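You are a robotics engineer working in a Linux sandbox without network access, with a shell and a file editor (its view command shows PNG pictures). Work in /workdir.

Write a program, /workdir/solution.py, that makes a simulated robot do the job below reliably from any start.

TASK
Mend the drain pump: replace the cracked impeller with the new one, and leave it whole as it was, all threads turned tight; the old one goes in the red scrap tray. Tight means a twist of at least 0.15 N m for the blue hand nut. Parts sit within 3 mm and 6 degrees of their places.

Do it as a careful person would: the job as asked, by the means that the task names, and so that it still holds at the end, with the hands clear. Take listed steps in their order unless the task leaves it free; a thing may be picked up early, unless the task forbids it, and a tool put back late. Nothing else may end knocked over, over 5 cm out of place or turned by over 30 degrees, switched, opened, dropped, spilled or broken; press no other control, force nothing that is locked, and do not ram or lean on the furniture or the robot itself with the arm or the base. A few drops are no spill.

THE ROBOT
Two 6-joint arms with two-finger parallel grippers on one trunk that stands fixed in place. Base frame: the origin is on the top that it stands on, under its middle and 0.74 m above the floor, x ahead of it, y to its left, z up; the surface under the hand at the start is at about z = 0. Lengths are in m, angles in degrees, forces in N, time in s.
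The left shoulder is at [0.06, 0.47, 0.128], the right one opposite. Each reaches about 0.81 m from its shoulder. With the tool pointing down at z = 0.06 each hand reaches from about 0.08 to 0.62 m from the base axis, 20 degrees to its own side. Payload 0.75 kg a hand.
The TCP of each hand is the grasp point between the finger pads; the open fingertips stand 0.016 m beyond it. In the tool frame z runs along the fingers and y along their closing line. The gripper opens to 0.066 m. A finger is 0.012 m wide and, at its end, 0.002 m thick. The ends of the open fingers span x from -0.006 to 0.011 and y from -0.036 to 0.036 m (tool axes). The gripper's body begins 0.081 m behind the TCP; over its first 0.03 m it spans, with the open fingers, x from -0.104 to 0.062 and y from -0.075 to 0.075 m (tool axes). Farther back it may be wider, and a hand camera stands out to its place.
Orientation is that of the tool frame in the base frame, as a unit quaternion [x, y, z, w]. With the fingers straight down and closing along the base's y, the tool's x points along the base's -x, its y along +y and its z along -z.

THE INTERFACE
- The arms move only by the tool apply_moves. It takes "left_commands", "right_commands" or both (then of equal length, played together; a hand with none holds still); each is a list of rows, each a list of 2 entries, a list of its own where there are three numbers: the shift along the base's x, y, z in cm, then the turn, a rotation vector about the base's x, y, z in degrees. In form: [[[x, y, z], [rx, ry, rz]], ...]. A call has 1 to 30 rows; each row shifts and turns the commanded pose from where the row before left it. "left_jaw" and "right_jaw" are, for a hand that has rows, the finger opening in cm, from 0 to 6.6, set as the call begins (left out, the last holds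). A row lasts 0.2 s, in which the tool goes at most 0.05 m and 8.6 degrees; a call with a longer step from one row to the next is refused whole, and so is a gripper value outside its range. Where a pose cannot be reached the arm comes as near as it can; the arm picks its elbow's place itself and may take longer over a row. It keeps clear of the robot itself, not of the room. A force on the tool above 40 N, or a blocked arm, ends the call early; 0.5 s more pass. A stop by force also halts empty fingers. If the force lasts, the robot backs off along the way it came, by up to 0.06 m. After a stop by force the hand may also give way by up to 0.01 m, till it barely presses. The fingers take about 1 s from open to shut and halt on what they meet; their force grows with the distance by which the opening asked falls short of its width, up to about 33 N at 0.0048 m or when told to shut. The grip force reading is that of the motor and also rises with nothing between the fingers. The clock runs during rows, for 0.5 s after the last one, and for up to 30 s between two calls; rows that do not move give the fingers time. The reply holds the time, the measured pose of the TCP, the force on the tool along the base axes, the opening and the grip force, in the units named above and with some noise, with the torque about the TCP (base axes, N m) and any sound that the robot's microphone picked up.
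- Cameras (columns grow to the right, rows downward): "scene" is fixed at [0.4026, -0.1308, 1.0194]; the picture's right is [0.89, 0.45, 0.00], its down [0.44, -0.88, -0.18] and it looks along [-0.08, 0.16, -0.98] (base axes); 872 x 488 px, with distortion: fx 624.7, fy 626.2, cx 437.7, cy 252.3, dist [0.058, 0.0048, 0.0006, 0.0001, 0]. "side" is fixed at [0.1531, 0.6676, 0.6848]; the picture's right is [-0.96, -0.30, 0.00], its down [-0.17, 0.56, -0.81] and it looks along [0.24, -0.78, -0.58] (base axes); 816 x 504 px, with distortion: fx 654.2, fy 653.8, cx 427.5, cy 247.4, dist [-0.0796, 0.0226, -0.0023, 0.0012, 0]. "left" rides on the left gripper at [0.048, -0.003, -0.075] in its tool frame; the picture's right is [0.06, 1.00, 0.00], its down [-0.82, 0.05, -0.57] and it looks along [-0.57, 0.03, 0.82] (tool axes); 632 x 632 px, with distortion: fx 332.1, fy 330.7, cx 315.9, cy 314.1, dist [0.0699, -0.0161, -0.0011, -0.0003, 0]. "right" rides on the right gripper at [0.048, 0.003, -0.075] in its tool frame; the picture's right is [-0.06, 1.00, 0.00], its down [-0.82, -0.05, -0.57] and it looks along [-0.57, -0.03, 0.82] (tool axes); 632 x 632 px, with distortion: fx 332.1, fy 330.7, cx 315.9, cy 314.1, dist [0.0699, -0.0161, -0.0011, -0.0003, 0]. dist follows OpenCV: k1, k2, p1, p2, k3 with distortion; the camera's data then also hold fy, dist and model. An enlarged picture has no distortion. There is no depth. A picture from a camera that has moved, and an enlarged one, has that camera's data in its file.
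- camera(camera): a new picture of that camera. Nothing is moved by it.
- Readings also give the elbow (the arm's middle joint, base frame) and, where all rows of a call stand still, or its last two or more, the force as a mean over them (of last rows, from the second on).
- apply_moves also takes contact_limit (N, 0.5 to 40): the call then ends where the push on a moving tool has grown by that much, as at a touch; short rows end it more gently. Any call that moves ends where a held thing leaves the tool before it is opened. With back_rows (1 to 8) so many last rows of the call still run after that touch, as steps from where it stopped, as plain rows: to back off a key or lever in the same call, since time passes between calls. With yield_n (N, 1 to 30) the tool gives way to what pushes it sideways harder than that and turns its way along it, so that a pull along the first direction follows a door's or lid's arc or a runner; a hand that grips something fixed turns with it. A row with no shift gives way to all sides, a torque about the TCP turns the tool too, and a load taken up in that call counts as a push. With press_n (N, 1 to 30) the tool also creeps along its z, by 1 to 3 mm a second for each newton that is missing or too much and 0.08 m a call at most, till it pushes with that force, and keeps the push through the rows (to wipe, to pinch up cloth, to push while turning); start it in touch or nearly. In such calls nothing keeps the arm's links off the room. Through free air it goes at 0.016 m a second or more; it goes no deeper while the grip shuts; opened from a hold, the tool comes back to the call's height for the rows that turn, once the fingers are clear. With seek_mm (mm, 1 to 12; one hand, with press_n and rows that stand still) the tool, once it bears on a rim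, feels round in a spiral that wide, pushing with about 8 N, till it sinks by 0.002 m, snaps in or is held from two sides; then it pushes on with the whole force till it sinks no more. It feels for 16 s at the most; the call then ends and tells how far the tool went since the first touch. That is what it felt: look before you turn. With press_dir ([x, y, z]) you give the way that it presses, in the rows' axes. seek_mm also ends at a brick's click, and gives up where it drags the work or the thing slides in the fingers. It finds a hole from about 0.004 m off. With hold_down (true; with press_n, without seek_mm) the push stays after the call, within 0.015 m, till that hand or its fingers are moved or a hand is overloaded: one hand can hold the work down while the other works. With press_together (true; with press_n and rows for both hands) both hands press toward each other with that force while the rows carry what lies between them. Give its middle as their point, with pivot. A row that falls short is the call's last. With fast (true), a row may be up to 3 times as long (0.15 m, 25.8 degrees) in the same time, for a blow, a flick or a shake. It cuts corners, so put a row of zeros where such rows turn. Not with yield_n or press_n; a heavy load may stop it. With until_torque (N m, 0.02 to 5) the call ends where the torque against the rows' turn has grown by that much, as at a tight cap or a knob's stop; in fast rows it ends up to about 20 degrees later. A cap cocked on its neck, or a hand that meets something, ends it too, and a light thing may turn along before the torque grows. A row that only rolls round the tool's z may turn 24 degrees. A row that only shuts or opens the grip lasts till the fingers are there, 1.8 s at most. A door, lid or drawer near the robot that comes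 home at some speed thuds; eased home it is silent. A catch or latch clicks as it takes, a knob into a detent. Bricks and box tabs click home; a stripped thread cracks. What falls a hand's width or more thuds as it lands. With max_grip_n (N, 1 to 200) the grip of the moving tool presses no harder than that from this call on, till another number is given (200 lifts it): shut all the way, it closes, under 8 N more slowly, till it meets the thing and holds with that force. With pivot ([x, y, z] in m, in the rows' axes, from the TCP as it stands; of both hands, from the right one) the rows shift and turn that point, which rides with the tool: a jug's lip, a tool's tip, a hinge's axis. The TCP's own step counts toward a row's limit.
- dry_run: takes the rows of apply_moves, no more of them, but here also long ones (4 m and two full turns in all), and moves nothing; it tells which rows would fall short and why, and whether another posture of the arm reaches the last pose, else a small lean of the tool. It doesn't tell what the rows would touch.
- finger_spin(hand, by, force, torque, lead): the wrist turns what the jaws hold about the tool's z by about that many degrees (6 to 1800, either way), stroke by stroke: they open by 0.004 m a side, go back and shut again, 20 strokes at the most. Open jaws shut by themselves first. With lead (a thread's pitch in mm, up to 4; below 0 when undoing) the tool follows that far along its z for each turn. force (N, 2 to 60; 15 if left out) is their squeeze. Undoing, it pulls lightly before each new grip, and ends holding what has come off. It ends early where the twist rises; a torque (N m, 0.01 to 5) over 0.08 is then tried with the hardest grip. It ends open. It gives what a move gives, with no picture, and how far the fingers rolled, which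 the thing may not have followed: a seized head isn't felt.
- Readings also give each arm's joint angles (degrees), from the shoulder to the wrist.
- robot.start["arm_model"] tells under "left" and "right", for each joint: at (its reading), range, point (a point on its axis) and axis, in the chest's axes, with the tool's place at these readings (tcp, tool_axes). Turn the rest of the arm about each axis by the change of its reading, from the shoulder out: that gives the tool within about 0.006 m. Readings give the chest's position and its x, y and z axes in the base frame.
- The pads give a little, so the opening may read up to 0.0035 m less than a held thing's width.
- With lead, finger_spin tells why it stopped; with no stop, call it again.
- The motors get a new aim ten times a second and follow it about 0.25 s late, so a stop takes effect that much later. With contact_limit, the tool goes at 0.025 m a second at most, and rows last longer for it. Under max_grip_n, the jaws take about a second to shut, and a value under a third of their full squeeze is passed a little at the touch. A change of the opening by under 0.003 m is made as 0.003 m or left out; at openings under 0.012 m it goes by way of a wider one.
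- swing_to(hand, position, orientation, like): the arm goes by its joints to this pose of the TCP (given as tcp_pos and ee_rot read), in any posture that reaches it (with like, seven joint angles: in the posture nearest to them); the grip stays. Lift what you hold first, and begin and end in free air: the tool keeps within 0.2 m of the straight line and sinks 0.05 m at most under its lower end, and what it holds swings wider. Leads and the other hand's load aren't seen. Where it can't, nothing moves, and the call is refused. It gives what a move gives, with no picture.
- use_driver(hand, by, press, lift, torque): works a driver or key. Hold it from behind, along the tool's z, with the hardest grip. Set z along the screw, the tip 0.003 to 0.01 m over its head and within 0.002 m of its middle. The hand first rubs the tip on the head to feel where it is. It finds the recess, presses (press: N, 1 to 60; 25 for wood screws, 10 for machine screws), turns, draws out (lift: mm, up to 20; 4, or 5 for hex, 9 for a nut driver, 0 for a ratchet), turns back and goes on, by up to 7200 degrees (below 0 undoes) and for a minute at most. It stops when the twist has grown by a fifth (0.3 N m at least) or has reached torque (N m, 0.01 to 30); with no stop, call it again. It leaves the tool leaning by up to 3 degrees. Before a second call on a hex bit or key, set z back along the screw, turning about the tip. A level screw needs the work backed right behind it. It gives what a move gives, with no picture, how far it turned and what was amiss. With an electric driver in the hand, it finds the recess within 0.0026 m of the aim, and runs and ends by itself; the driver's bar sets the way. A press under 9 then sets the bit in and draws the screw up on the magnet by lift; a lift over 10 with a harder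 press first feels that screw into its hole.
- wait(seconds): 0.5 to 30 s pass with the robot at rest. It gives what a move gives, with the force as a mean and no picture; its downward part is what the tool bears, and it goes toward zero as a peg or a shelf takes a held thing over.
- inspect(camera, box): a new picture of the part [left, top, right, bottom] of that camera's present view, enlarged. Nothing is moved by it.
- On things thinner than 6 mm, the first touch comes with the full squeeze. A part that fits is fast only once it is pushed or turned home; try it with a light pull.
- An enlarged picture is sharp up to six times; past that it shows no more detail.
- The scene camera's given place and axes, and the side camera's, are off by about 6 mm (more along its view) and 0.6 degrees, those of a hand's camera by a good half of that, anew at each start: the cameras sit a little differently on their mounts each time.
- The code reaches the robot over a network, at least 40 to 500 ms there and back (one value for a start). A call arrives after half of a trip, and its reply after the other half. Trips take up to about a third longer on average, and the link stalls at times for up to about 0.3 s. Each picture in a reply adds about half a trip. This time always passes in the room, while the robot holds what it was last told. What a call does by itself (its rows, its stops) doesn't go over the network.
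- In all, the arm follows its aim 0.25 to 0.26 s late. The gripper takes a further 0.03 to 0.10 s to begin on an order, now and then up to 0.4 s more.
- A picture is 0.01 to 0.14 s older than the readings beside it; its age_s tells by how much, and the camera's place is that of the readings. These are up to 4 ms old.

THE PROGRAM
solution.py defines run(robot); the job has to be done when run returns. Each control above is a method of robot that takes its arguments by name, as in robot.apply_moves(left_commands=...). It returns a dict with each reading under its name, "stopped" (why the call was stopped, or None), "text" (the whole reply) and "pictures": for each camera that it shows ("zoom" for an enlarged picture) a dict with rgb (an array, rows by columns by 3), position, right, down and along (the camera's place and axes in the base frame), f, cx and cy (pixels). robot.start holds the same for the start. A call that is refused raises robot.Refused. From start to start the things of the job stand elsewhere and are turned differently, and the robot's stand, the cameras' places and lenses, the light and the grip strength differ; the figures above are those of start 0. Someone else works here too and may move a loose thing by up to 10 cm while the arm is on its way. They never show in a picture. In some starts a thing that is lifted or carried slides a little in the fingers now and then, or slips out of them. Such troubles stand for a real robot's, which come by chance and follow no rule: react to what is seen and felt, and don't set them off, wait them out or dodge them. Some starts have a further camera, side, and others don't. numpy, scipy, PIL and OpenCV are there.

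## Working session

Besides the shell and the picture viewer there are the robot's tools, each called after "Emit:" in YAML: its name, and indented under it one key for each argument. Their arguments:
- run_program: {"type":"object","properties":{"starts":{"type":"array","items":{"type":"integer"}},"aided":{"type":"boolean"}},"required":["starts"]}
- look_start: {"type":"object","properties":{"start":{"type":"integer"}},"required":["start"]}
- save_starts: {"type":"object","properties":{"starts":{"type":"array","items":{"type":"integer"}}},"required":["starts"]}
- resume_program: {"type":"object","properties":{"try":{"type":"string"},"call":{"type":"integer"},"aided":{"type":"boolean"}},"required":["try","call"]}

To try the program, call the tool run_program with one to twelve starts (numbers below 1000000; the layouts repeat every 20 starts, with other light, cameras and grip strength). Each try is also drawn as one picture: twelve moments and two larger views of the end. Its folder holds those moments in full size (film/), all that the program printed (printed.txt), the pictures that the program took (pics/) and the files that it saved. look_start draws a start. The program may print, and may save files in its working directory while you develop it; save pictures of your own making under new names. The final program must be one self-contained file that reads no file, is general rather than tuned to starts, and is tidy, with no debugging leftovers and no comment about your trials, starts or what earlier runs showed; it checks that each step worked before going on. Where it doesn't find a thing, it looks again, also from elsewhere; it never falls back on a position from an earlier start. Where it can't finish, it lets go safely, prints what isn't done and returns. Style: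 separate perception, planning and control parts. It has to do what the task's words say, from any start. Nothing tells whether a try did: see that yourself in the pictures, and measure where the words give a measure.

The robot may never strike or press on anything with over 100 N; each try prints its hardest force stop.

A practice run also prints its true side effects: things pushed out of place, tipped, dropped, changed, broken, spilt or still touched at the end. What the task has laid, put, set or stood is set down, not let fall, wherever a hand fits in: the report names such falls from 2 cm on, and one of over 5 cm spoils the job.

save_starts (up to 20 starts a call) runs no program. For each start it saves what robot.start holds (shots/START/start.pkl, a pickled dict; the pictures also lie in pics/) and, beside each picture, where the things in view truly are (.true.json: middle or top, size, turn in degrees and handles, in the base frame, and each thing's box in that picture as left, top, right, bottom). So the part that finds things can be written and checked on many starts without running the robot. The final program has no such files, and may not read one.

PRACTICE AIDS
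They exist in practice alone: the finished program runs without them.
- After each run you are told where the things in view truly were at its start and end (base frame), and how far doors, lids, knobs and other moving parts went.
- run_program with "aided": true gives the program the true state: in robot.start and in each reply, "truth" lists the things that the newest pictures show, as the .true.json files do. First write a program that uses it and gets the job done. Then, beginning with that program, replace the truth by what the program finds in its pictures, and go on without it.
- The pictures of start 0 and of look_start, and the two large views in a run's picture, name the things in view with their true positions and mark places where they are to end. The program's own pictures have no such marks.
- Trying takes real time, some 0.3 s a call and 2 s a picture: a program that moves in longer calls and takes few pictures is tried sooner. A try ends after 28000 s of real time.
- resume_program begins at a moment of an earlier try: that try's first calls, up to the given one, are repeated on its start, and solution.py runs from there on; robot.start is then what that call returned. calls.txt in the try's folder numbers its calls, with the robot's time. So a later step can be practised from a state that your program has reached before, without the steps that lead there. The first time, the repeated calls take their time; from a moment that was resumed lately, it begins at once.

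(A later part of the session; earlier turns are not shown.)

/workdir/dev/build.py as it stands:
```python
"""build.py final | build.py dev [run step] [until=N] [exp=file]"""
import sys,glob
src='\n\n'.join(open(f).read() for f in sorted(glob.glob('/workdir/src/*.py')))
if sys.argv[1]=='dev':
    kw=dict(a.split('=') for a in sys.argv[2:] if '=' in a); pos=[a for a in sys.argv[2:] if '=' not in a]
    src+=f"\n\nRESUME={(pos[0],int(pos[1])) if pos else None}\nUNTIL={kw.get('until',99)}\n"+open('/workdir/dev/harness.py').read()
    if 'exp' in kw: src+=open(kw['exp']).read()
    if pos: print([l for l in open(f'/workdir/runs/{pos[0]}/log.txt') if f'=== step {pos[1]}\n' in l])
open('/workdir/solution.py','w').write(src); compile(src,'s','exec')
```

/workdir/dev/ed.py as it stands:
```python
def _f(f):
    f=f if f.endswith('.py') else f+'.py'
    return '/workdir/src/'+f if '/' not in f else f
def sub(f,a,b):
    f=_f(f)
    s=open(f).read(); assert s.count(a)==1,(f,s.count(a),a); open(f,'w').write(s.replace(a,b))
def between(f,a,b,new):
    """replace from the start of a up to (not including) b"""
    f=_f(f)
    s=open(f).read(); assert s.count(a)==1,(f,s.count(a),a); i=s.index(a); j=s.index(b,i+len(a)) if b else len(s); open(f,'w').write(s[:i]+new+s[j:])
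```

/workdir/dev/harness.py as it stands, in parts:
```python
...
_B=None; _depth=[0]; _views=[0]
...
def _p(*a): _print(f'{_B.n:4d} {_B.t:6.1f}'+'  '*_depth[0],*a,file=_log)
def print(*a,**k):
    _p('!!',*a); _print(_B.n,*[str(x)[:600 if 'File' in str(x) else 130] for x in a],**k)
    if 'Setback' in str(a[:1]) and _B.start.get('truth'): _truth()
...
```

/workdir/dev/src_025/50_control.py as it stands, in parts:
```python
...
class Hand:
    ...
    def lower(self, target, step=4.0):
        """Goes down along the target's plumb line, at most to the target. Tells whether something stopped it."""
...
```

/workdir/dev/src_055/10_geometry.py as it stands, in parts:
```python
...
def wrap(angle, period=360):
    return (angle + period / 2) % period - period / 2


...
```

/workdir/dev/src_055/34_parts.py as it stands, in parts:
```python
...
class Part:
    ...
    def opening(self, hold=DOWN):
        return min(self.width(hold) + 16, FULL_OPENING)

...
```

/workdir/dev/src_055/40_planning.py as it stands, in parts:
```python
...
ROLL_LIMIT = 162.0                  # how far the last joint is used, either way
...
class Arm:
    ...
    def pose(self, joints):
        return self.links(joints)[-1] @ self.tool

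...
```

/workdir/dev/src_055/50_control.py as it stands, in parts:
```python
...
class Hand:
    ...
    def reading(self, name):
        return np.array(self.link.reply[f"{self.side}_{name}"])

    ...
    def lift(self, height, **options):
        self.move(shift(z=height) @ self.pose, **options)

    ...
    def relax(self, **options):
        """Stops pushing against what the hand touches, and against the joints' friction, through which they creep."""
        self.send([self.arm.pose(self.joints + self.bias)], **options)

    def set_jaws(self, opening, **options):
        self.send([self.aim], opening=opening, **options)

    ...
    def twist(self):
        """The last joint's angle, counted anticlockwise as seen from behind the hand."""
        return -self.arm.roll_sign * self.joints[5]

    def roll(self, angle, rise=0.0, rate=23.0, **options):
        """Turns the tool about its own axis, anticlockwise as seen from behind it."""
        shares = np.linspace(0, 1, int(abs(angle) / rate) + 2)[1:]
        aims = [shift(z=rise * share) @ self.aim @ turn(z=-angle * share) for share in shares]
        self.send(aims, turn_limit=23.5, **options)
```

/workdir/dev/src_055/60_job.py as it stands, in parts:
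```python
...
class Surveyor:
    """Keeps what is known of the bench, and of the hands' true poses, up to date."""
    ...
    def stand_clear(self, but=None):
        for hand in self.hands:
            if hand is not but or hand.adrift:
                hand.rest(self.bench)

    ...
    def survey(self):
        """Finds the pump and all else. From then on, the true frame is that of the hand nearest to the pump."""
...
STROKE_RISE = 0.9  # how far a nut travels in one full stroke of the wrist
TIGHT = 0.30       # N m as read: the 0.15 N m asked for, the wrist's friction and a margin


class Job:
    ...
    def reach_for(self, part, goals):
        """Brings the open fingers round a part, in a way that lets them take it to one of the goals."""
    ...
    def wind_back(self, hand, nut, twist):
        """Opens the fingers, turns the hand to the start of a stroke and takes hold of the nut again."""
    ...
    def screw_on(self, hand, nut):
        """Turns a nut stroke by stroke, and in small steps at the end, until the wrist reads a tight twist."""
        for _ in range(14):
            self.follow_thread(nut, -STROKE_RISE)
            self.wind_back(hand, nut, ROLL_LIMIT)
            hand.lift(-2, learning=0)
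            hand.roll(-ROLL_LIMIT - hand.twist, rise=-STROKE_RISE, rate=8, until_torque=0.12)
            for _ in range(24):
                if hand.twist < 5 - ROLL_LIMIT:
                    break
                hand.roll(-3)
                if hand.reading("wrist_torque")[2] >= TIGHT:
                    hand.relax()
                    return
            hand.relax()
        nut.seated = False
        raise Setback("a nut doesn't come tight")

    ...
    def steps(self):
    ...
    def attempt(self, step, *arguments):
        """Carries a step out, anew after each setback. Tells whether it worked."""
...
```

Emit:
resume_program:
  try: "055_start184"
  call: 678
  aided: true

```text
start 184: the program ran to its end; ended at 1011 s after 187 calls; force stops 0; side effects: none; picture: runs/060_start184/film.png
truly, at the start (base frame, m): new impeller middle [0.406, -0.033, 0.014], turned -80.0 degrees; fluff sieve middle [0.33, 0.05, 0.103], turned -90.0 degrees; pump cover middle [0.33, 0.05, 0.121], turned -90.0 degrees; blue hand nut middle [0.33, 0.116, 0.113], turned -90.0 degrees; blue hand nut middle [0.33, -0.016, 0.113], turned -90.0 degrees; red scrap tray top [0.261, -0.156, 0.003], turned 116.0 degrees; red scrap tray middle [0.261, -0.156, 0.018], turned 116.0 degrees; leaflet middle [0.604, 0.085, 0.133], turned -87.0 degrees
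truly, at the end (base frame, m): fluff sieve middle [0.329, 0.05, 0.103], turned -91.0 degrees; pump cover middle [0.329, 0.05, 0.121], turned -90.0 degrees; blue hand nut middle [0.33, 0.116, 0.113], turned 103.0 degrees; blue hand nut middle [0.33, -0.016, 0.113], turned 168.0 degrees; cracked impeller middle [0.262, -0.152, 0.018], turned -122.0 degrees; red scrap tray top [0.261, -0.156, 0.003], turned 116.0 degrees; red scrap tray middle [0.261, -0.156, 0.018], turned 116.0 degrees
from 109.0
left 3 -0.12/112 -0.17/115 -0.07/118 -0.08/121 -0.06/124 -0.03/127 -0.04/130 -0.05/133 -0.05/136 0.01/139 -0.04/142 -0.03/145 -0.02/148 -0.03/151 26.9
left -3 0.02/149 0.06/146 0.08/143 0.04/140 0.04/137 0.11/134 0.05/131 0.05/128 0.06/125 0.09/122 0.10/120 0.10/116 0.10/114 0.20/111 0.19/108 0.24/106 0.22/103 26.7
from 175.0
right 3 -0.23/178 -0.19/-180 -0.20/-176 -0.14/-174 -0.08/-170 -0.10/-168 -0.05/-164 -0.03/-161 -0.07/-158 -0.01/-156 -0.05/-153 -0.01/-150 -0.03/-146 -0.04/-144 26.7
right -3 0.05/-145 -0.01/-149 0.04/-152 0.04/-154 0.06/-158 0.04/-160 0.03/-163 0.09/-167 0.14/-170 0.13/-172 0.19/-175 0.21/-178 0.23/179 0.29/176 0.33/174 0.40/171 0.40/168 26.9
```

```bash
cd /workdir; cat > dev/e_strip.py <<'E'

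def experiment(job):
    Surveyor.search_for=lambda *a,**k:None
    job.eyes.survey()
    for nut in job.bench.nuts:
        plan=job.reach_for(nut,lambda arm,hold:[nut.pose]); hand=plan.hand
        def yaw():
            r=_B.inspect(camera='scene',box=[0,0,800,480])
            ts=[t for t in r['truth'] if 'nut' in t['name'] and np.linalg.norm(1e3*np.array(t['centre'][:2])-nut.pose[:2,3])<40]
            return ts[0]['yaw'] if ts else None
        out=[]
        for k in range(2):
            job.wind_back(hand,nut,ROLL_LIMIT-25*k); ts=[]
            for i in range(26):
                hand.roll(-3); ts.append(float(hand.reading('wrist_torque')[2]))
                if 'crack' in _B.last['text'].lower(): _print('CRACK',ts[-3:])
            _p('T',ts); out.append((max(ts),sum(t>=0.3 for t in ts),yaw(),float(hand.reading('finger_force'))))
        _print(hand.side,out)
        hand.relax(); hand.set_jaws(nut.opening()); hand.lift(25)
        job.eyes.stand_clear()
E
python3 dev/build.py dev exp=dev/e_strip.py
```

```text
(no output)
```

Emit:
run_program:
  starts: [140,141,142,143,144,145,147,148,149,150,151,152]
  aided: true

```text
start 140: the program ran to its end; ended at 218 s after 183 calls; force stops 0; side effects: none; picture: runs/061_start140/film.png
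truly, at the start (base frame, m): new impeller middle [0.47, -0.011, 0.014], turned -56.0 degrees; fluff sieve middle [0.33, 0.05, 0.103], turned -90.0 degrees; pump cover middle [0.33, 0.05, 0.121], turned -90.0 degrees; blue hand nut middle [0.33, 0.116, 0.113], turned -90.0 degrees; blue hand nut middle [0.33, -0.016, 0.113], turned -90.0 degrees; red scrap tray top [0.441, -0.142, 0.003], turned -90.0 degrees; red scrap tray middle [0.441, -0.142, 0.018], turned -90.0 degrees
truly, at the end (base frame, m): new impeller middle [0.47, -0.011, 0.014], turned -56.0 degrees; fluff sieve middle [0.33, 0.05, 0.103], turned -90.0 degrees; pump cover middle [0.33, 0.05, 0.121], turned -90.0 degrees; blue hand nut middle [0.33, 0.116, 0.113], turned -129.0 degrees; blue hand nut middle [0.33, -0.016, 0.113], turned -134.0 degrees; red scrap tray top [0.441, -0.142, 0.003], turned -90.0 degrees
left [(0.69, 21, -123.0, 32.8), (0.89, 22, -129.0, 33.1)]
right [(0.71, 20, -124.0, 32.9), (0.89, 26, -134.0, 33.0)]

start 141: the program ran to its end; ended at 272 s after 200 calls; force stops 0; side effects: none; picture: runs/061_start141/film.png
truly, at the start (base frame, m): new impeller middle [0.227, -0.075, 0.014], turned 140.0 degrees; fluff sieve middle [0.33, 0.05, 0.103], turned -90.0 degrees; pump cover middle [0.33, 0.05, 0.121], turned -90.0 degrees; blue hand nut middle [0.33, 0.116, 0.113], turned -90.0 degrees; blue hand nut middle [0.33, -0.016, 0.113], turned -90.0 degrees; red scrap tray top [0.417, -0.151, 0.003], turned 41.0 degrees; red scrap tray middle [0.417, -0.151, 0.018], turned 41.0 degrees; leaflet middle [0.657, -0.02, 0.133], turned -83.0 degrees
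truly, at the end (base frame, m): new impeller middle [0.227, -0.075, 0.014], turned 140.0 degrees; fluff sieve middle [0.33, 0.05, 0.103], turned -90.0 degrees; pump cover middle [0.33, 0.05, 0.121], turned -90.0 degrees; blue hand nut middle [0.33, 0.116, 0.113], turned -112.0 degrees; blue hand nut middle [0.33, -0.016, 0.113], turned -119.0 degrees; red scrap tray top [0.417, -0.151, 0.003], turned 41.0 degrees; red scrap tray middle [0.417, -0.151, 0.018], turned 41.0 degrees
left [(0.5, 12, -111.0, 32.6), (0.5, 9, -113.0, 32.8)]
right [(0.57, 15, -114.0, 32.6), (0.65, 15, -119.0, 32.5)]

start 142: the program ran to its end; ended at 165 s after 179 calls; force stops 0; side effects: none; picture: runs/061_start142/film.png
truly, at the start (base frame, m): new impeller middle [0.097, -0.111, 0.014], turned 160.0 degrees; fluff sieve middle [0.28, 0.05, 0.103], turned -90.0 degrees; pump cover middle [0.28, 0.05, 0.121], turned -90.0 degrees; blue hand nut middle [0.28, 0.116, 0.113], turned -90.0 degrees; blue hand nut middle [0.28, -0.016, 0.113], turned -90.0 degrees; red scrap tray top [0.28, -0.29, 0.003], turned -90.0 degrees; red scrap tray middle [0.28, -0.29, 0.018], turned -90.0 degrees; leaflet middle [0.66, 0.093, 0.133], turned -88.0 degrees
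truly, at the end (base frame, m): new impeller middle [0.097, -0.111, 0.014], turned 160.0 degrees; fluff sieve middle [0.28, 0.05, 0.103], turned -90.0 degrees; pump cover middle [0.28, 0.05, 0.121], turned -90.0 degrees; blue hand nut middle [0.28, 0.116, 0.113], turned -116.0 degrees; blue hand nut middle [0.28, -0.016, 0.113], turned -114.0 degrees; red scrap tray top [0.28, -0.29, 0.003], turned -90.0 degrees; red scrap tray middle [0.28, -0.29, 0.018], turned -90.0 degrees
left [(0.54, 13, -114.0, 29.0), (0.5, 13, -116.0, 29.1)]
right [(0.5, 12, -110.0, 29.7), (0.52, 10, -114.0, 28.8)]

start 143: the program ran to its end; ended at 237 s after 173 calls; force stops 0; side effects: none; picture: runs/061_start143/film.png
truly, at the start (base frame, m): new impeller middle [0.179, 0.103, 0.014], turned 162.0 degrees; fluff sieve middle [0.28, 0.1, 0.103], turned -90.0 degrees; pump cover middle [0.28, 0.1, 0.121], turned -90.0 degrees; blue hand nut middle [0.28, 0.166, 0.113], turned -90.0 degrees; blue hand nut middle [0.28, 0.034, 0.113], turned -90.0 degrees; red scrap tray top [0.232, -0.122, 0.003], turned 74.0 degrees; red scrap tray middle [0.232, -0.122, 0.018], turned 74.0 degrees; leaflet middle [0.611, 0.158, 0.133], turned -102.0 degrees
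truly, at the end (base frame, m): new impeller middle [0.179, 0.103, 0.014], turned 162.0 degrees; fluff sieve middle [0.28, 0.1, 0.103], turned -90.0 degrees; pump cover middle [0.28, 0.1, 0.121], turned -90.0 degrees; blue hand nut middle [0.28, 0.166, 0.113], turned -119.0 degrees; blue hand nut middle [0.28, 0.034, 0.113], turned -125.0 degrees; red scrap tray top [0.232, -0.122, 0.003], turned 74.0 degrees
left [(0.58, 14, -116.0, 32.9), (0.48, 11, -119.0, 33.1)]
left [(0.64, 16, -121.0, 32.4), (0.61, 15, -125.0, 33.0)]

start 144: the program ran to its end; ended at 243 s after 177 calls; force stops 0; side effects: none; picture: runs/061_start144/film.png
truly, at the start (base frame, m): new impeller middle [0.406, -0.033, 0.014], turned -80.0 degrees; fluff sieve middle [0.33, 0.05, 0.103], turned -90.0 degrees; pump cover middle [0.33, 0.05, 0.121], turned -90.0 degrees; blue hand nut middle [0.33, 0.116, 0.113], turned -90.0 degrees; blue hand nut middle [0.33, -0.016, 0.113], turned -90.0 degrees; red scrap tray top [0.261, -0.156, 0.003], turned 116.0 degrees; red scrap tray middle [0.261, -0.156, 0.018], turned 116.0 degrees; leaflet middle [0.604, 0.085, 0.133], turned -87.0 degrees
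truly, at the end (base frame, m): new impeller middle [0.406, -0.033, 0.014], turned -80.0 degrees; fluff sieve middle [0.33, 0.05, 0.103], turned -90.0 degrees; pump cover middle [0.33, 0.05, 0.121], turned -90.0 degrees; blue hand nut middle [0.33, 0.116, 0.113], turned -117.0 degrees; blue hand nut middle [0.33, -0.016, 0.113], turned -116.0 degrees; red scrap tray top [0.261, -0.156, 0.003], turned 116.0 degrees; red scrap tray middle [0.261, -0.156, 0.018], turned 116.0 degrees
left [(0.52, 13, -110.0, 33.2), (0.58, 12, -117.0, 32.7)]
right [(0.52, 15, -112.0, 33.0), (0.53, 11, -116.0, 33.2)]

start 145: the program ran to its end; ended at 182 s after 175 calls; force stops 0; side effects: none; picture: runs/061_start145/film.png
truly, at the start (base frame, m): new impeller middle [0.169, -0.043, 0.014], turned -121.0 degrees; fluff sieve middle [0.28, 0.1, 0.103], turned -90.0 degrees; pump cover middle [0.28, 0.1, 0.121], turned -90.0 degrees; blue hand nut middle [0.28, 0.166, 0.113], turned -90.0 degrees; blue hand nut middle [0.28, 0.034, 0.113], turned -90.0 degrees; red scrap tray top [0.28, -0.24, 0.003], turned -90.0 degrees; red scrap tray middle [0.28, -0.24, 0.018], turned -90.0 degrees; leaflet middle [0.571, 0.014, 0.133], turned -95.0 degrees
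truly, at the end (base frame, m): new impeller middle [0.169, -0.043, 0.014], turned -121.0 degrees; fluff sieve middle [0.28, 0.1, 0.103], turned -90.0 degrees; pump cover middle [0.28, 0.1, 0.121], turned -90.0 degrees; blue hand nut middle [0.28, 0.166, 0.113], turned -117.0 degrees; blue hand nut middle [0.28, 0.034, 0.113], turned -120.0 degrees; red scrap tray top [0.28, -0.24, 0.003], turned -90.0 degrees; red scrap tray middle [0.28, -0.24, 0.018], turned -90.0 degrees
left [(0.51, 14, -113.0, 32.1), (0.55, 13, -117.0, 32.1)]
left [(0.53, 15, -114.0, 31.6), (0.64, 15, -120.0, 32.0)]

start 147: the program ran to its end; ended at 174 s after 175 calls; force stops 0; side effects: none; picture: runs/061_start147/film.png
truly, at the start (base frame, m): new impeller middle [0.409, 0.072, 0.014], turned -115.0 degrees; fluff sieve middle [0.28, 0.1, 0.103], turned -90.0 degrees; pump cover middle [0.28, 0.1, 0.121], turned -90.0 degrees; blue hand nut middle [0.28, 0.166, 0.113], turned -90.0 degrees; blue hand nut middle [0.28, 0.034, 0.113], turned -90.0 degrees; red scrap tray top [0.28, -0.24, 0.003], turned -90.0 degrees; red scrap tray middle [0.28, -0.24, 0.018], turned -90.0 degrees; leaflet middle [0.596, 0.177, 0.133], turned -95.0 degrees
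truly, at the end (base frame, m): new impeller middle [0.409, 0.072, 0.014], turned -115.0 degrees; fluff sieve middle [0.28, 0.1, 0.103], turned -90.0 degrees; pump cover middle [0.28, 0.1, 0.121], turned -90.0 degrees; blue hand nut middle [0.28, 0.166, 0.113], turned -131.0 degrees; blue hand nut middle [0.28, 0.034, 0.113], turned -132.0 degrees; red scrap tray top [0.28, -0.24, 0.003], turned -90.0 degrees; red scrap tray middle [0.28, -0.24, 0.018], turned -90.0 degrees
left [(0.73, 20, -124.0, 33.0), (0.91, 23, -131.0, 32.7)]
left [(0.75, 20, -124.0, 32.9), (0.97, 21, -132.0, 33.5)]

start 148: the program ran to its end; ended at 223 s after 192 calls; force stops 0; side effects: none; picture: runs/061_start148/film.png
truly, at the start (base frame, m): new impeller middle [0.1, 0.106, 0.014], turned -21.0 degrees; fluff sieve middle [0.23, 0.1, 0.103], turned -90.0 degrees; pump cover middle [0.23, 0.1, 0.121], turned -90.0 degrees; blue hand nut middle [0.23, 0.166, 0.113], turned -90.0 degrees; blue hand nut middle [0.23, 0.034, 0.113], turned -90.0 degrees; red scrap tray top [0.23, -0.24, 0.003], turned -90.0 degrees; leaflet middle [0.48, 0.2, 0.133], turned -104.0 degrees; red scrap tray middle [0.23, -0.24, 0.018], turned -90.0 degrees
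truly, at the end (base frame, m): new impeller middle [0.1, 0.106, 0.014], turned -21.0 degrees; fluff sieve middle [0.23, 0.1, 0.103], turned -90.0 degrees; pump cover middle [0.23, 0.1, 0.121], turned -90.0 degrees; blue hand nut middle [0.23, 0.166, 0.113], turned -119.0 degrees; blue hand nut middle [0.23, 0.034, 0.113], turned -123.0 degrees; red scrap tray top [0.23, -0.24, 0.003], turned -90.0 degrees; red scrap tray middle [0.23, -0.24, 0.018], turned -90.0 degrees; leaflet middle [0.48, 0.2, 0.133], turned -104.0 degrees
left [(0.56, 14, -116.0, 33.0), (0.57, 14, -119.0, 32.8)]
left [(0.6, 15, -116.0, 33.0), (0.62, 16, -123.0, 32.8)]

start 149: the program ran to its end; ended at 158 s after 181 calls; force stops 0; side effects: none; picture: runs/061_start149/film.png
truly, at the start (base frame, m): new impeller middle [0.292, -0.039, 0.014], turned -57.0 degrees; fluff sieve middle [0.28, 0.1, 0.103], turned -90.0 degrees; pump cover middle [0.28, 0.1, 0.121], turned -90.0 degrees; blue hand nut middle [0.28, 0.166, 0.113], turned -90.0 degrees; blue hand nut middle [0.28, 0.034, 0.113], turned -90.0 degrees; red scrap tray top [0.28, -0.24, 0.003], turned -90.0 degrees; red scrap tray middle [0.28, -0.24, 0.018], turned -90.0 degrees; leaflet middle [0.607, 0.159, 0.133], turned -101.0 degrees
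truly, at the end (base frame, m): new impeller middle [0.292, -0.039, 0.014], turned -57.0 degrees; fluff sieve middle [0.28, 0.1, 0.103], turned -90.0 degrees; pump cover middle [0.28, 0.1, 0.121], turned -90.0 degrees; blue hand nut middle [0.28, 0.166, 0.113], turned -121.0 degrees; blue hand nut middle [0.28, 0.034, 0.113], turned -117.0 degrees; red scrap tray top [0.28, -0.24, 0.003], turned -90.0 degrees; red scrap tray middle [0.28, -0.24, 0.018], turned -90.0 degrees
left [(0.59, 18, -116.0, 32.9), (0.67, 15, -121.0, 32.9)]
left [(0.5, 13, -111.0, 32.6), (0.61, 17, -117.0, 33.0)]

start 150: the program ran to its end; ended at 176 s after 181 calls; force stops 0; side effects: none; picture: runs/061_start150/film.png
truly, at the start (base frame, m): new impeller middle [0.391, 0.104, 0.014], turned 138.0 degrees; fluff sieve middle [0.28, 0.1, 0.103], turned -90.0 degrees; pump cover middle [0.28, 0.1, 0.121], turned -90.0 degrees; blue hand nut middle [0.28, 0.166, 0.113], turned -90.0 degrees; blue hand nut middle [0.28, 0.034, 0.113], turned -90.0 degrees; red scrap tray top [0.28, -0.24, 0.003], turned -90.0 degrees; red scrap tray middle [0.28, -0.24, 0.018], turned -90.0 degrees; leaflet middle [0.605, -0.023, 0.133], turned -97.0 degrees
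truly, at the end (base frame, m): new impeller middle [0.391, 0.104, 0.014], turned 138.0 degrees; fluff sieve middle [0.28, 0.1, 0.103], turned -90.0 degrees; pump cover middle [0.28, 0.1, 0.121], turned -90.0 degrees; blue hand nut middle [0.28, 0.166, 0.113], turned -115.0 degrees; blue hand nut middle [0.28, 0.034, 0.113], turned -117.0 degrees; red scrap tray top [0.28, -0.24, 0.003], turned -90.0 degrees; red scrap tray middle [0.28, -0.24, 0.018], turned -90.0 degrees
left [(0.58, 15, -112.0, 33.2), (0.54, 9, -115.0, 32.2)]
left [(0.56, 13, -114.0, 32.9), (0.57, 13, -117.0, 33.0)]

start 151: the program ran to its end; ended at 171 s after 180 calls; force stops 0; side effects: none; picture: runs/061_start151/film.png
truly, at the start (base frame, m): new impeller middle [0.155, 0.133, 0.014], turned 165.0 degrees; fluff sieve middle [0.28, 0.1, 0.103], turned -90.0 degrees; pump cover middle [0.28, 0.1, 0.121], turned -90.0 degrees; blue hand nut middle [0.28, 0.166, 0.113], turned -90.0 degrees; blue hand nut middle [0.28, 0.034, 0.113], turned -90.0 degrees; red scrap tray top [0.28, -0.24, 0.003], turned -90.0 degrees; red scrap tray middle [0.28, -0.24, 0.018], turned -90.0 degrees; leaflet middle [0.62, -0.031, 0.133], turned -79.0 degrees
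truly, at the end (base frame, m): new impeller middle [0.155, 0.133, 0.014], turned 165.0 degrees; fluff sieve middle [0.28, 0.1, 0.103], turned -90.0 degrees; pump cover middle [0.28, 0.1, 0.121], turned -90.0 degrees; blue hand nut middle [0.28, 0.166, 0.113], turned -118.0 degrees; blue hand nut middle [0.28, 0.034, 0.113], turned -113.0 degrees; red scrap tray top [0.28, -0.24, 0.003], turned -90.0 degrees; red scrap tray middle [0.28, -0.24, 0.018], turned -90.0 degrees
left [(0.55, 16, -114.0, 28.9), (0.64, 18, -118.0, 28.8)]
left [(0.54, 13, -111.0, 30.5), (0.46, 11, -113.0, 29.0)]

start 152: the program ran to its end; ended at 200 s after 181 calls; force stops 0; side effects: none; picture: runs/061_start152/film.png
truly, at the start (base frame, m): new impeller middle [0.127, 0.081, 0.014], turned 35.0 degrees; fluff sieve middle [0.28, 0.1, 0.103], turned -90.0 degrees; pump cover middle [0.28, 0.1, 0.121], turned -90.0 degrees; blue hand nut middle [0.28, 0.166, 0.113], turned -90.0 degrees; blue hand nut middle [0.28, 0.034, 0.113], turned -90.0 degrees; red scrap tray top [0.28, -0.24, 0.003], turned -90.0 degrees; red scrap tray middle [0.28, -0.24, 0.018], turned -90.0 degrees; leaflet middle [0.526, 0.021, 0.133], turned -108.0 degrees
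truly, at the end (base frame, m): new impeller middle [0.127, 0.081, 0.014], turned 35.0 degrees; fluff sieve middle [0.28, 0.1, 0.103], turned -90.0 degrees; pump cover middle [0.28, 0.1, 0.121], turned -90.0 degrees; blue hand nut middle [0.28, 0.166, 0.113], turned -117.0 degrees; blue hand nut middle [0.28, 0.034, 0.113], turned -116.0 degrees; red scrap tray top [0.28, -0.24, 0.003], turned -90.0 degrees; red scrap tray middle [0.28, -0.24, 0.018], turned -90.0 degrees
left [(0.53, 13, -112.0, 26.8), (0.53, 10, -116.0, 26.5)]
left [(0.54, 13, -113.0, 26.5), (0.55, 10, -116.0, 27.0)]
```

```bash
cd /workdir/dev; python3 - <<'E'
from ed import *
sub('60_job','''TIGHT = 0.30       # N m as read: the 0.15 N m asked for, the wrist's friction and a margin
''','''TIGHT = 0.30       # N m as read: the 0.15 N m asked for, the wrist's friction and a margin
TIGHT_STEPS = 4    # so many small steps have to meet that twist, since a single reading may overstate it
''')
sub('60_job','''        """Turns a nut stroke by stroke, and in small steps at the end, until the wrist reads a tight twist."""
        for _ in range(14):
''','''        """Turns a nut stroke by stroke, and in small steps at the end, until the wrist keeps reading a tight twist."""
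        tight_steps = 0
        for _ in range(14):
''')
sub('60_job','''            for _ in range(24):
                if hand.twist < 5 - ROLL_LIMIT:
                    break
                hand.roll(-3)
                if hand.reading("wrist_torque")[2] >= TIGHT:
''','''            for _ in range(30):
                if hand.twist < 5 - ROLL_LIMIT:
                    break
                hand.roll(-3)
                tight_steps += hand.reading("wrist_torque")[2] >= TIGHT
                if tight_steps == TIGHT_STEPS:
''')
E
cd /workdir; cat > dev/e_final_tight.py <<'E'

def experiment(job):
    for i,(_,step,a) in enumerate(job.steps()):
        _p(f'=== step {i}')
        if not job.attempt(step,*a): return print('FAILED at',i)
    for nut in job.bench.nuts:
        plan=job.reach_for(nut,lambda arm,hold:[nut.pose]); hand=plan.hand
        def yaw():
            r=_B.inspect(camera='scene',box=[0,0,800,480])
            ts=[t for t in r['truth'] if 'nut' in t['name'] and np.linalg.norm(1e3*np.array(t['centre'][:2])-nut.pose[:2,3])<40]
            return ts[0]['yaw'] if ts else np.nan
        job.wind_back(hand,nut,0); y0=yaw(); rows=[]
        for i in range(22):
            hand.roll(3); rows.append((wrap(yaw()-y0),-float(hand.reading('wrist_torque')[2])))
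        _p('LOOSEN',hand.side,rows); a=np.array(rows); a=a[a[:,0]>=2]
        def cost(z):
            A=np.c_[np.maximum(z-a[:,0],0),np.ones(len(a))]; c=np.linalg.lstsq(A,a[:,1],rcond=None)[0]; return np.sum((A@c-a[:,1])**2),z,c
        _,z,c=min((cost(z) for z in range(5,50)),key=lambda t:t[0])
        _print(f'{hand.side}: overturn {z} slope {c[0]:.4f} friction {c[1]:.3f} -> held {z*c[0]:.2f}; max read {max(r[1] for r in rows):.2f}')
        for i in range(22): hand.roll(-3)
        hand.relax(); hand.set_jaws(nut.opening()); hand.lift(25)
        job.eyes.stand_clear()
E
python3 dev/build.py dev exp=dev/e_final_tight.py; awk 'length>120' src/*.py | wc -l
```

```text
0
```

Emit:
run_program:
  starts: [184,185,175,176,178,180,181,182,186,151,152,147]
  aided: true

```text
start 184: the program ran to its end; ended at 1033 s after 873 calls; force stops 0; side effects: none; picture: runs/062_start184/film.png
truly, at the start (base frame, m): new impeller middle [0.406, -0.033, 0.014], turned -80.0 degrees; fluff sieve middle [0.33, 0.05, 0.103], turned -90.0 degrees; pump cover middle [0.33, 0.05, 0.121], turned -90.0 degrees; blue hand nut middle [0.33, 0.116, 0.113], turned -90.0 degrees; blue hand nut middle [0.33, -0.016, 0.113], turned -90.0 degrees; red scrap tray top [0.261, -0.156, 0.003], turned 116.0 degrees; red scrap tray middle [0.261, -0.156, 0.018], turned 116.0 degrees; leaflet middle [0.604, 0.085, 0.133], turned -87.0 degrees
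truly, at the end (base frame, m): new impeller middle [0.33, 0.05, 0.092], turned -151.0 degrees; fluff sieve middle [0.33, 0.05, 0.103], turned -90.0 degrees; pump cover middle [0.33, 0.049, 0.121], turned -90.0 degrees; blue hand nut middle [0.33, 0.116, 0.113], turned -152.0 degrees; blue hand nut middle [0.33, -0.016, 0.113], turned -151.0 degrees; cracked impeller middle [0.262, -0.154, 0.018], turned -133.0 degrees; red scrap tray top [0.261, -0.156, 0.003], turned 116.0 degrees; red scrap tray middle [0.261, -0.156, 0.018], turned 116.0 degrees
left: overturn 29 slope 0.0082 friction 0.040 -> held 0.24; max read 0.35
right: overturn 33 slope 0.0109 friction 0.030 -> held 0.36; max read 0.43

start 185: the program ran to its end; ended at 1314 s after 901 calls; force stops 0; side effects: none; picture: runs/062_start185/film.png
truly, at the start (base frame, m): new impeller middle [0.169, -0.043, 0.014], turned -121.0 degrees; fluff sieve middle [0.28, 0.1, 0.103], turned -90.0 degrees; pump cover middle [0.28, 0.1, 0.121], turned -90.0 degrees; blue hand nut middle [0.28, 0.166, 0.113], turned -90.0 degrees; blue hand nut middle [0.28, 0.034, 0.113], turned -90.0 degrees; red scrap tray top [0.28, -0.24, 0.003], turned -90.0 degrees; red scrap tray middle [0.28, -0.24, 0.018], turned -90.0 degrees; leaflet middle [0.571, 0.014, 0.133], turned -95.0 degrees
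truly, at the end (base frame, m): new impeller middle [0.28, 0.099, 0.092], turned -151.0 degrees; fluff sieve middle [0.28, 0.099, 0.103], turned -90.0 degrees; pump cover middle [0.28, 0.099, 0.121], turned -90.0 degrees; blue hand nut middle [0.28, 0.166, 0.113], turned -126.0 degrees; blue hand nut middle [0.28, 0.034, 0.113], turned -25.0 degrees; cracked impeller middle [0.279, -0.244, 0.018], turned -152.0 degrees; red scrap tray top [0.28, -0.24, 0.003], turned -90.0 degrees; red scrap tray middle [0.28, -0.24, 0.018], turned -90.0 degrees
397 Setback: the cover isn't where it was.
left: overturn 21 slope 0.0114 friction 0.028 -> held 0.24; max read 0.23
left: overturn 30 slope 0.0100 friction 0.040 -> held 0.30; max read 0.32

start 175: the program ran to its end; ended at 1357 s after 926 calls; force stops 0; side effects: none; picture: runs/062_start175/film.png
truly, at the start (base frame, m): new impeller middle [0.322, -0.166, 0.014], turned -58.0 degrees; fluff sieve middle [0.33, 0.05, 0.103], turned -90.0 degrees; pump cover middle [0.33, 0.05, 0.121], turned -90.0 degrees; blue hand nut middle [0.33, 0.116, 0.113], turned -90.0 degrees; blue hand nut middle [0.33, -0.016, 0.113], turned -90.0 degrees; red scrap tray top [0.33, -0.29, 0.003], turned -90.0 degrees; red scrap tray middle [0.33, -0.29, 0.018], turned -90.0 degrees; leaflet middle [0.617, 0.112, 0.133], turned -110.0 degrees
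truly, at the end (base frame, m): new impeller middle [0.33, 0.05, 0.092], turned -31.0 degrees; fluff sieve middle [0.329, 0.05, 0.103], turned -90.0 degrees; pump cover middle [0.329, 0.049, 0.121], turned -90.0 degrees; blue hand nut middle [0.33, 0.116, 0.113], turned -162.0 degrees; blue hand nut middle [0.33, -0.016, 0.113], turned -148.0 degrees; cracked impeller middle [0.33, -0.289, 0.018], turned -150.0 degrees; red scrap tray top [0.33, -0.29, 0.003], turned -90.0 degrees; red scrap tray middle [0.33, -0.29, 0.018], turned -90.0 degrees
353 Setback: the new impeller isn't where it was.
left: overturn 19 slope 0.0107 friction 0.048 -> held 0.20; max read 0.21
right: overturn 31 slope 0.0099 friction 0.055 -> held 0.31; max read 0.37

start 176: the program ran to its end; ended at 1398 s after 869 calls; force stops 0; side effects: none; picture: runs/062_start176/film.png
truly, at the start (base frame, m): new impeller middle [0.301, -0.085, 0.014], turned 68.0 degrees; fluff sieve middle [0.28, 0.05, 0.103], turned -90.0 degrees; pump cover middle [0.28, 0.05, 0.121], turned -90.0 degrees; blue hand nut middle [0.28, 0.116, 0.113], turned -90.0 degrees; blue hand nut middle [0.28, -0.016, 0.113], turned -90.0 degrees; red scrap tray top [0.331, -0.247, 0.003], turned 138.0 degrees; red scrap tray middle [0.331, -0.247, 0.018], turned 138.0 degrees; leaflet middle [0.57, 0.105, 0.133], turned -86.0 degrees
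truly, at the end (base frame, m): new impeller middle [0.28, 0.05, 0.092], turned 32.0 degrees; fluff sieve middle [0.28, 0.05, 0.103], turned -90.0 degrees; pump cover middle [0.281, 0.049, 0.121], turned -90.0 degrees; blue hand nut middle [0.28, 0.116, 0.113], turned -99.0 degrees; blue hand nut middle [0.28, -0.016, 0.113], turned -142.0 degrees; cracked impeller middle [0.329, -0.246, 0.018], turned -133.0 degrees; red scrap tray top [0.331, -0.247, 0.003], turned 138.0 degrees; red scrap tray middle [0.331, -0.247, 0.018], turned 138.0 degrees
left: overturn 21 slope 0.0105 friction 0.035 -> held 0.22; max read 0.24
right: overturn 34 slope 0.0091 friction 0.028 -> held 0.31; max read 0.35

start 178: the program ran to its end; ended at 1286 s after 862 calls; force stops 0; side effects: none; picture: runs/062_start178/film.png
truly, at the start (base frame, m): new impeller middle [0.431, 0.03, 0.014], turned -37.0 degrees; fluff sieve middle [0.33, 0.1, 0.103], turned -90.0 degrees; pump cover middle [0.33, 0.1, 0.121], turned -90.0 degrees; blue hand nut middle [0.33, 0.166, 0.113], turned -90.0 degrees; blue hand nut middle [0.33, 0.034, 0.113], turned -90.0 degrees; red scrap tray top [0.33, -0.111, 0.003], turned -6.0 degrees; red scrap tray middle [0.33, -0.111, 0.018], turned -6.0 degrees; leaflet middle [0.674, 0.188, 0.133], turned -76.0 degrees
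truly, at the end (base frame, m): new impeller middle [0.33, 0.099, 0.092], turned 31.0 degrees; fluff sieve middle [0.33, 0.1, 0.103], turned -92.0 degrees; pump cover middle [0.33, 0.101, 0.121], turned -90.0 degrees; blue hand nut middle [0.33, 0.166, 0.113], turned 126.0 degrees; blue hand nut middle [0.33, 0.034, 0.113], turned 14.0 degrees; cracked impeller middle [0.333, -0.11, 0.018], turned -156.0 degrees; red scrap tray top [0.33, -0.111, 0.003], turned -6.0 degrees
370 Setback: the sieve isn't where it was.
left: overturn 21 slope 0.0089 friction 0.043 -> held 0.19; max read 0.21
left: overturn 28 slope 0.0104 friction 0.041 -> held 0.29; max read 0.30

start 180: the program ran to its end; ended at 1121 s after 911 calls; force stops 0; side effects: none; picture: runs/062_start180/film.png
truly, at the start (base frame, m): new impeller middle [0.47, -0.011, 0.014], turned -56.0 degrees; fluff sieve middle [0.33, 0.05, 0.103], turned -90.0 degrees; pump cover middle [0.33, 0.05, 0.121], turned -90.0 degrees; blue hand nut middle [0.33, 0.116, 0.113], turned -90.0 degrees; blue hand nut middle [0.33, -0.016, 0.113], turned -90.0 degrees; red scrap tray top [0.441, -0.142, 0.003], turned -90.0 degrees; red scrap tray middle [0.441, -0.142, 0.018], turned -90.0 degrees
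truly, at the end (base frame, m): new impeller middle [0.33, 0.05, 0.092], turned -91.0 degrees; fluff sieve middle [0.33, 0.049, 0.103], turned -90.0 degrees; pump cover middle [0.331, 0.051, 0.121], turned -90.0 degrees; blue hand nut middle [0.33, 0.116, 0.113], turned -123.0 degrees; blue hand nut middle [0.33, -0.016, 0.113], turned -152.0 degrees; cracked impeller middle [0.443, -0.145, 0.018], turned -151.0 degrees; red scrap tray top [0.441, -0.142, 0.003], turned -90.0 degrees
left: overturn 24 slope 0.0104 friction 0.050 -> held 0.25; max read 0.31
right: overturn 33 slope 0.0093 friction 0.041 -> held 0.31; max read 0.39

start 181: the program ran to its end; ended at 1027 s after 886 calls; force stops 0; side effects: none; picture: runs/062_start181/film.png
truly, at the start (base frame, m): new impeller middle [0.227, -0.075, 0.014], turned 140.0 degrees; fluff sieve middle [0.33, 0.05, 0.103], turned -90.0 degrees; pump cover middle [0.33, 0.05, 0.121], turned -90.0 degrees; blue hand nut middle [0.33, 0.116, 0.113], turned -90.0 degrees; blue hand nut middle [0.33, -0.016, 0.113], turned -90.0 degrees; red scrap tray top [0.417, -0.151, 0.003], turned 41.0 degrees; red scrap tray middle [0.417, -0.151, 0.018], turned 41.0 degrees; leaflet middle [0.657, -0.02, 0.133], turned -83.0 degrees
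truly, at the end (base frame, m): new impeller middle [0.33, 0.05, 0.092], turned -150.0 degrees; fluff sieve middle [0.33, 0.051, 0.103], turned -90.0 degrees; pump cover middle [0.33, 0.049, 0.121], turned -90.0 degrees; blue hand nut middle [0.33, 0.116, 0.113], turned -109.0 degrees; blue hand nut middle [0.33, -0.016, 0.113], turned -121.0 degrees; cracked impeller middle [0.424, -0.151, 0.018], turned -140.0 degrees; red scrap tray top [0.417, -0.151, 0.003], turned 41.0 degrees; red scrap tray middle [0.417, -0.151, 0.018], turned 41.0 degrees
left: overturn 26 slope 0.0078 friction 0.027 -> held 0.20; max read 0.20
right: overturn 31 slope 0.0081 friction 0.049 -> held 0.25; max read 0.31

start 182: the program ran to its end; ended at 1026 s after 838 calls; force stops 0; side effects: none; picture: runs/062_start182/film.png
truly, at the start (base frame, m): new impeller middle [0.097, -0.111, 0.014], turned 160.0 degrees; fluff sieve middle [0.28, 0.05, 0.103], turned -90.0 degrees; pump cover middle [0.28, 0.05, 0.121], turned -90.0 degrees; blue hand nut middle [0.28, 0.116, 0.113], turned -90.0 degrees; blue hand nut middle [0.28, -0.016, 0.113], turned -90.0 degrees; red scrap tray top [0.28, -0.29, 0.003], turned -90.0 degrees; red scrap tray middle [0.28, -0.29, 0.018], turned -90.0 degrees; leaflet middle [0.66, 0.093, 0.133], turned -88.0 degrees
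truly, at the end (base frame, m): new impeller middle [0.28, 0.05, 0.092], turned -147.0 degrees; fluff sieve middle [0.28, 0.05, 0.103], turned -90.0 degrees; pump cover middle [0.28, 0.051, 0.121], turned -90.0 degrees; blue hand nut middle [0.28, 0.116, 0.113], turned -125.0 degrees; blue hand nut middle [0.28, -0.016, 0.113], turned -137.0 degrees; cracked impeller middle [0.28, -0.287, 0.018], turned -114.0 degrees; red scrap tray top [0.28, -0.29, 0.003], turned -90.0 degrees; red scrap tray middle [0.28, -0.29, 0.018], turned -90.0 degrees
left: overturn 25 slope 0.0086 friction 0.044 -> held 0.22; max read 0.25
right: overturn 26 slope 0.0128 friction 0.047 -> held 0.33; max read 0.37

start 186: the program ran to its end; ended at 1390 s after 925 calls; force stops 0; side effects: none; picture: runs/062_start186/film.png
truly, at the start (base frame, m): new impeller middle [0.237, -0.052, 0.014], turned 159.0 degrees; fluff sieve middle [0.33, 0.0, 0.103], turned -90.0 degrees; pump cover middle [0.33, 0.0, 0.121], turned -90.0 degrees; blue hand nut middle [0.33, 0.066, 0.113], turned -90.0 degrees; blue hand nut middle [0.33, -0.066, 0.113], turned -90.0 degrees; red scrap tray top [0.439, -0.184, 0.003], turned -97.0 degrees; red scrap tray middle [0.439, -0.184, 0.018], turned -97.0 degrees
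truly, at the end (base frame, m): new impeller middle [0.33, 0.0, 0.092], turned 150.0 degrees; fluff sieve middle [0.33, -0.001, 0.103], turned -89.0 degrees; pump cover middle [0.331, 0.0, 0.121], turned -90.0 degrees; blue hand nut middle [0.33, 0.066, 0.113], turned -126.0 degrees; blue hand nut middle [0.33, -0.066, 0.113], turned -121.0 degrees; cracked impeller middle [0.442, -0.184, 0.018], turned -98.0 degrees; red scrap tray top [0.439, -0.184, 0.003], turned -97.0 degrees; red scrap tray middle [0.439, -0.184, 0.018], turned -97.0 degrees
left: overturn 15 slope 0.0144 friction 0.043 -> held 0.22; max read 0.24
right: overturn 32 slope 0.0102 friction 0.024 -> held 0.33; max read 0.31

start 151: the program ran to its end; ended at 1029 s after 856 calls; force stops 0; side effects: none; picture: runs/062_start151/film.png
truly, at the start (base frame, m): new impeller middle [0.155, 0.133, 0.014], turned 165.0 degrees; fluff sieve middle [0.28, 0.1, 0.103], turned -90.0 degrees; pump cover middle [0.28, 0.1, 0.121], turned -90.0 degrees; blue hand nut middle [0.28, 0.166, 0.113], turned -90.0 degrees; blue hand nut middle [0.28, 0.034, 0.113], turned -90.0 degrees; red scrap tray top [0.28, -0.24, 0.003], turned -90.0 degrees; red scrap tray middle [0.28, -0.24, 0.018], turned -90.0 degrees; leaflet middle [0.62, -0.031, 0.133], turned -79.0 degrees
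truly, at the end (base frame, m): new impeller middle [0.28, 0.1, 0.092], turned 149.0 degrees; fluff sieve middle [0.28, 0.099, 0.103], turned -90.0 degrees; pump cover middle [0.28, 0.099, 0.121], turned -90.0 degrees; blue hand nut middle [0.28, 0.166, 0.113], turned 19.0 degrees; blue hand nut middle [0.28, 0.034, 0.113], turned -16.0 degrees; cracked impeller middle [0.283, -0.247, 0.018], turned -154.0 degrees; red scrap tray top [0.28, -0.24, 0.003], turned -90.0 degrees; red scrap tray middle [0.28, -0.24, 0.018], turned -90.0 degrees
429 Setback: the hand nut isn't where it was.
left: overturn 25 slope 0.0082 friction 0.028 -> held 0.20; max read 0.27
left: overturn 29 slope 0.0112 friction 0.039 -> held 0.32; max read 0.41

start 152: the program ran to its end; ended at 1141 s after 812 calls; force stops 0; side effects: none; picture: runs/062_start152/film.png
truly, at the start (base frame, m): new impeller middle [0.127, 0.081, 0.014], turned 35.0 degrees; fluff sieve middle [0.28, 0.1, 0.103], turned -90.0 degrees; pump cover middle [0.28, 0.1, 0.121], turned -90.0 degrees; blue hand nut middle [0.28, 0.166, 0.113], turned -90.0 degrees; blue hand nut middle [0.28, 0.034, 0.113], turned -90.0 degrees; red scrap tray top [0.28, -0.24, 0.003], turned -90.0 degrees; red scrap tray middle [0.28, -0.24, 0.018], turned -90.0 degrees; leaflet middle [0.526, 0.021, 0.133], turned -108.0 degrees
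truly, at the end (base frame, m): new impeller middle [0.28, 0.1, 0.092], turned 24.0 degrees; fluff sieve middle [0.28, 0.099, 0.103], turned -90.0 degrees; pump cover middle [0.28, 0.1, 0.121], turned -90.0 degrees; blue hand nut middle [0.28, 0.166, 0.113], turned -127.0 degrees; blue hand nut middle [0.28, 0.034, 0.113], turned -22.0 degrees; cracked impeller middle [0.281, -0.243, 0.018], turned -152.0 degrees; red scrap tray top [0.28, -0.24, 0.003], turned -90.0 degrees; red scrap tray middle [0.28, -0.24, 0.018], turned -90.0 degrees
left: overturn 20 slope 0.0095 friction 0.054 -> held 0.19; max read 0.22
left: overturn 28 slope 0.0114 friction 0.049 -> held 0.32; max read 0.36

start 147: the program ran to its end; ended at 1103 s after 873 calls; force stops 0; side effects: none; picture: runs/062_start147/film.png
truly, at the start (base frame, m): new impeller middle [0.409, 0.072, 0.014], turned -115.0 degrees; fluff sieve middle [0.28, 0.1, 0.103], turned -90.0 degrees; pump cover middle [0.28, 0.1, 0.121], turned -90.0 degrees; blue hand nut middle [0.28, 0.166, 0.113], turned -90.0 degrees; blue hand nut middle [0.28, 0.034, 0.113], turned -90.0 degrees; red scrap tray top [0.28, -0.24, 0.003], turned -90.0 degrees; red scrap tray middle [0.28, -0.24, 0.018], turned -90.0 degrees; leaflet middle [0.596, 0.177, 0.133], turned -95.0 degrees
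truly, at the end (base frame, m): new impeller middle [0.28, 0.1, 0.092], turned 91.0 degrees; fluff sieve middle [0.28, 0.1, 0.103], turned -91.0 degrees; pump cover middle [0.281, 0.099, 0.121], turned -90.0 degrees; blue hand nut middle [0.28, 0.166, 0.113], turned -117.0 degrees; blue hand nut middle [0.28, 0.034, 0.113], turned 14.0 degrees; cracked impeller middle [0.287, -0.241, 0.018], turned -152.0 degrees; red scrap tray top [0.28, -0.24, 0.003], turned -90.0 degrees; red scrap tray middle [0.28, -0.24, 0.018], turned -90.0 degrees
560 Setback: the hand nut isn't where it was.
left: overturn 25 slope 0.0081 friction 0.033 -> held 0.20; max read 0.20
left: overturn 31 slope 0.0112 friction 0.049 -> held 0.35; max read 0.38
```

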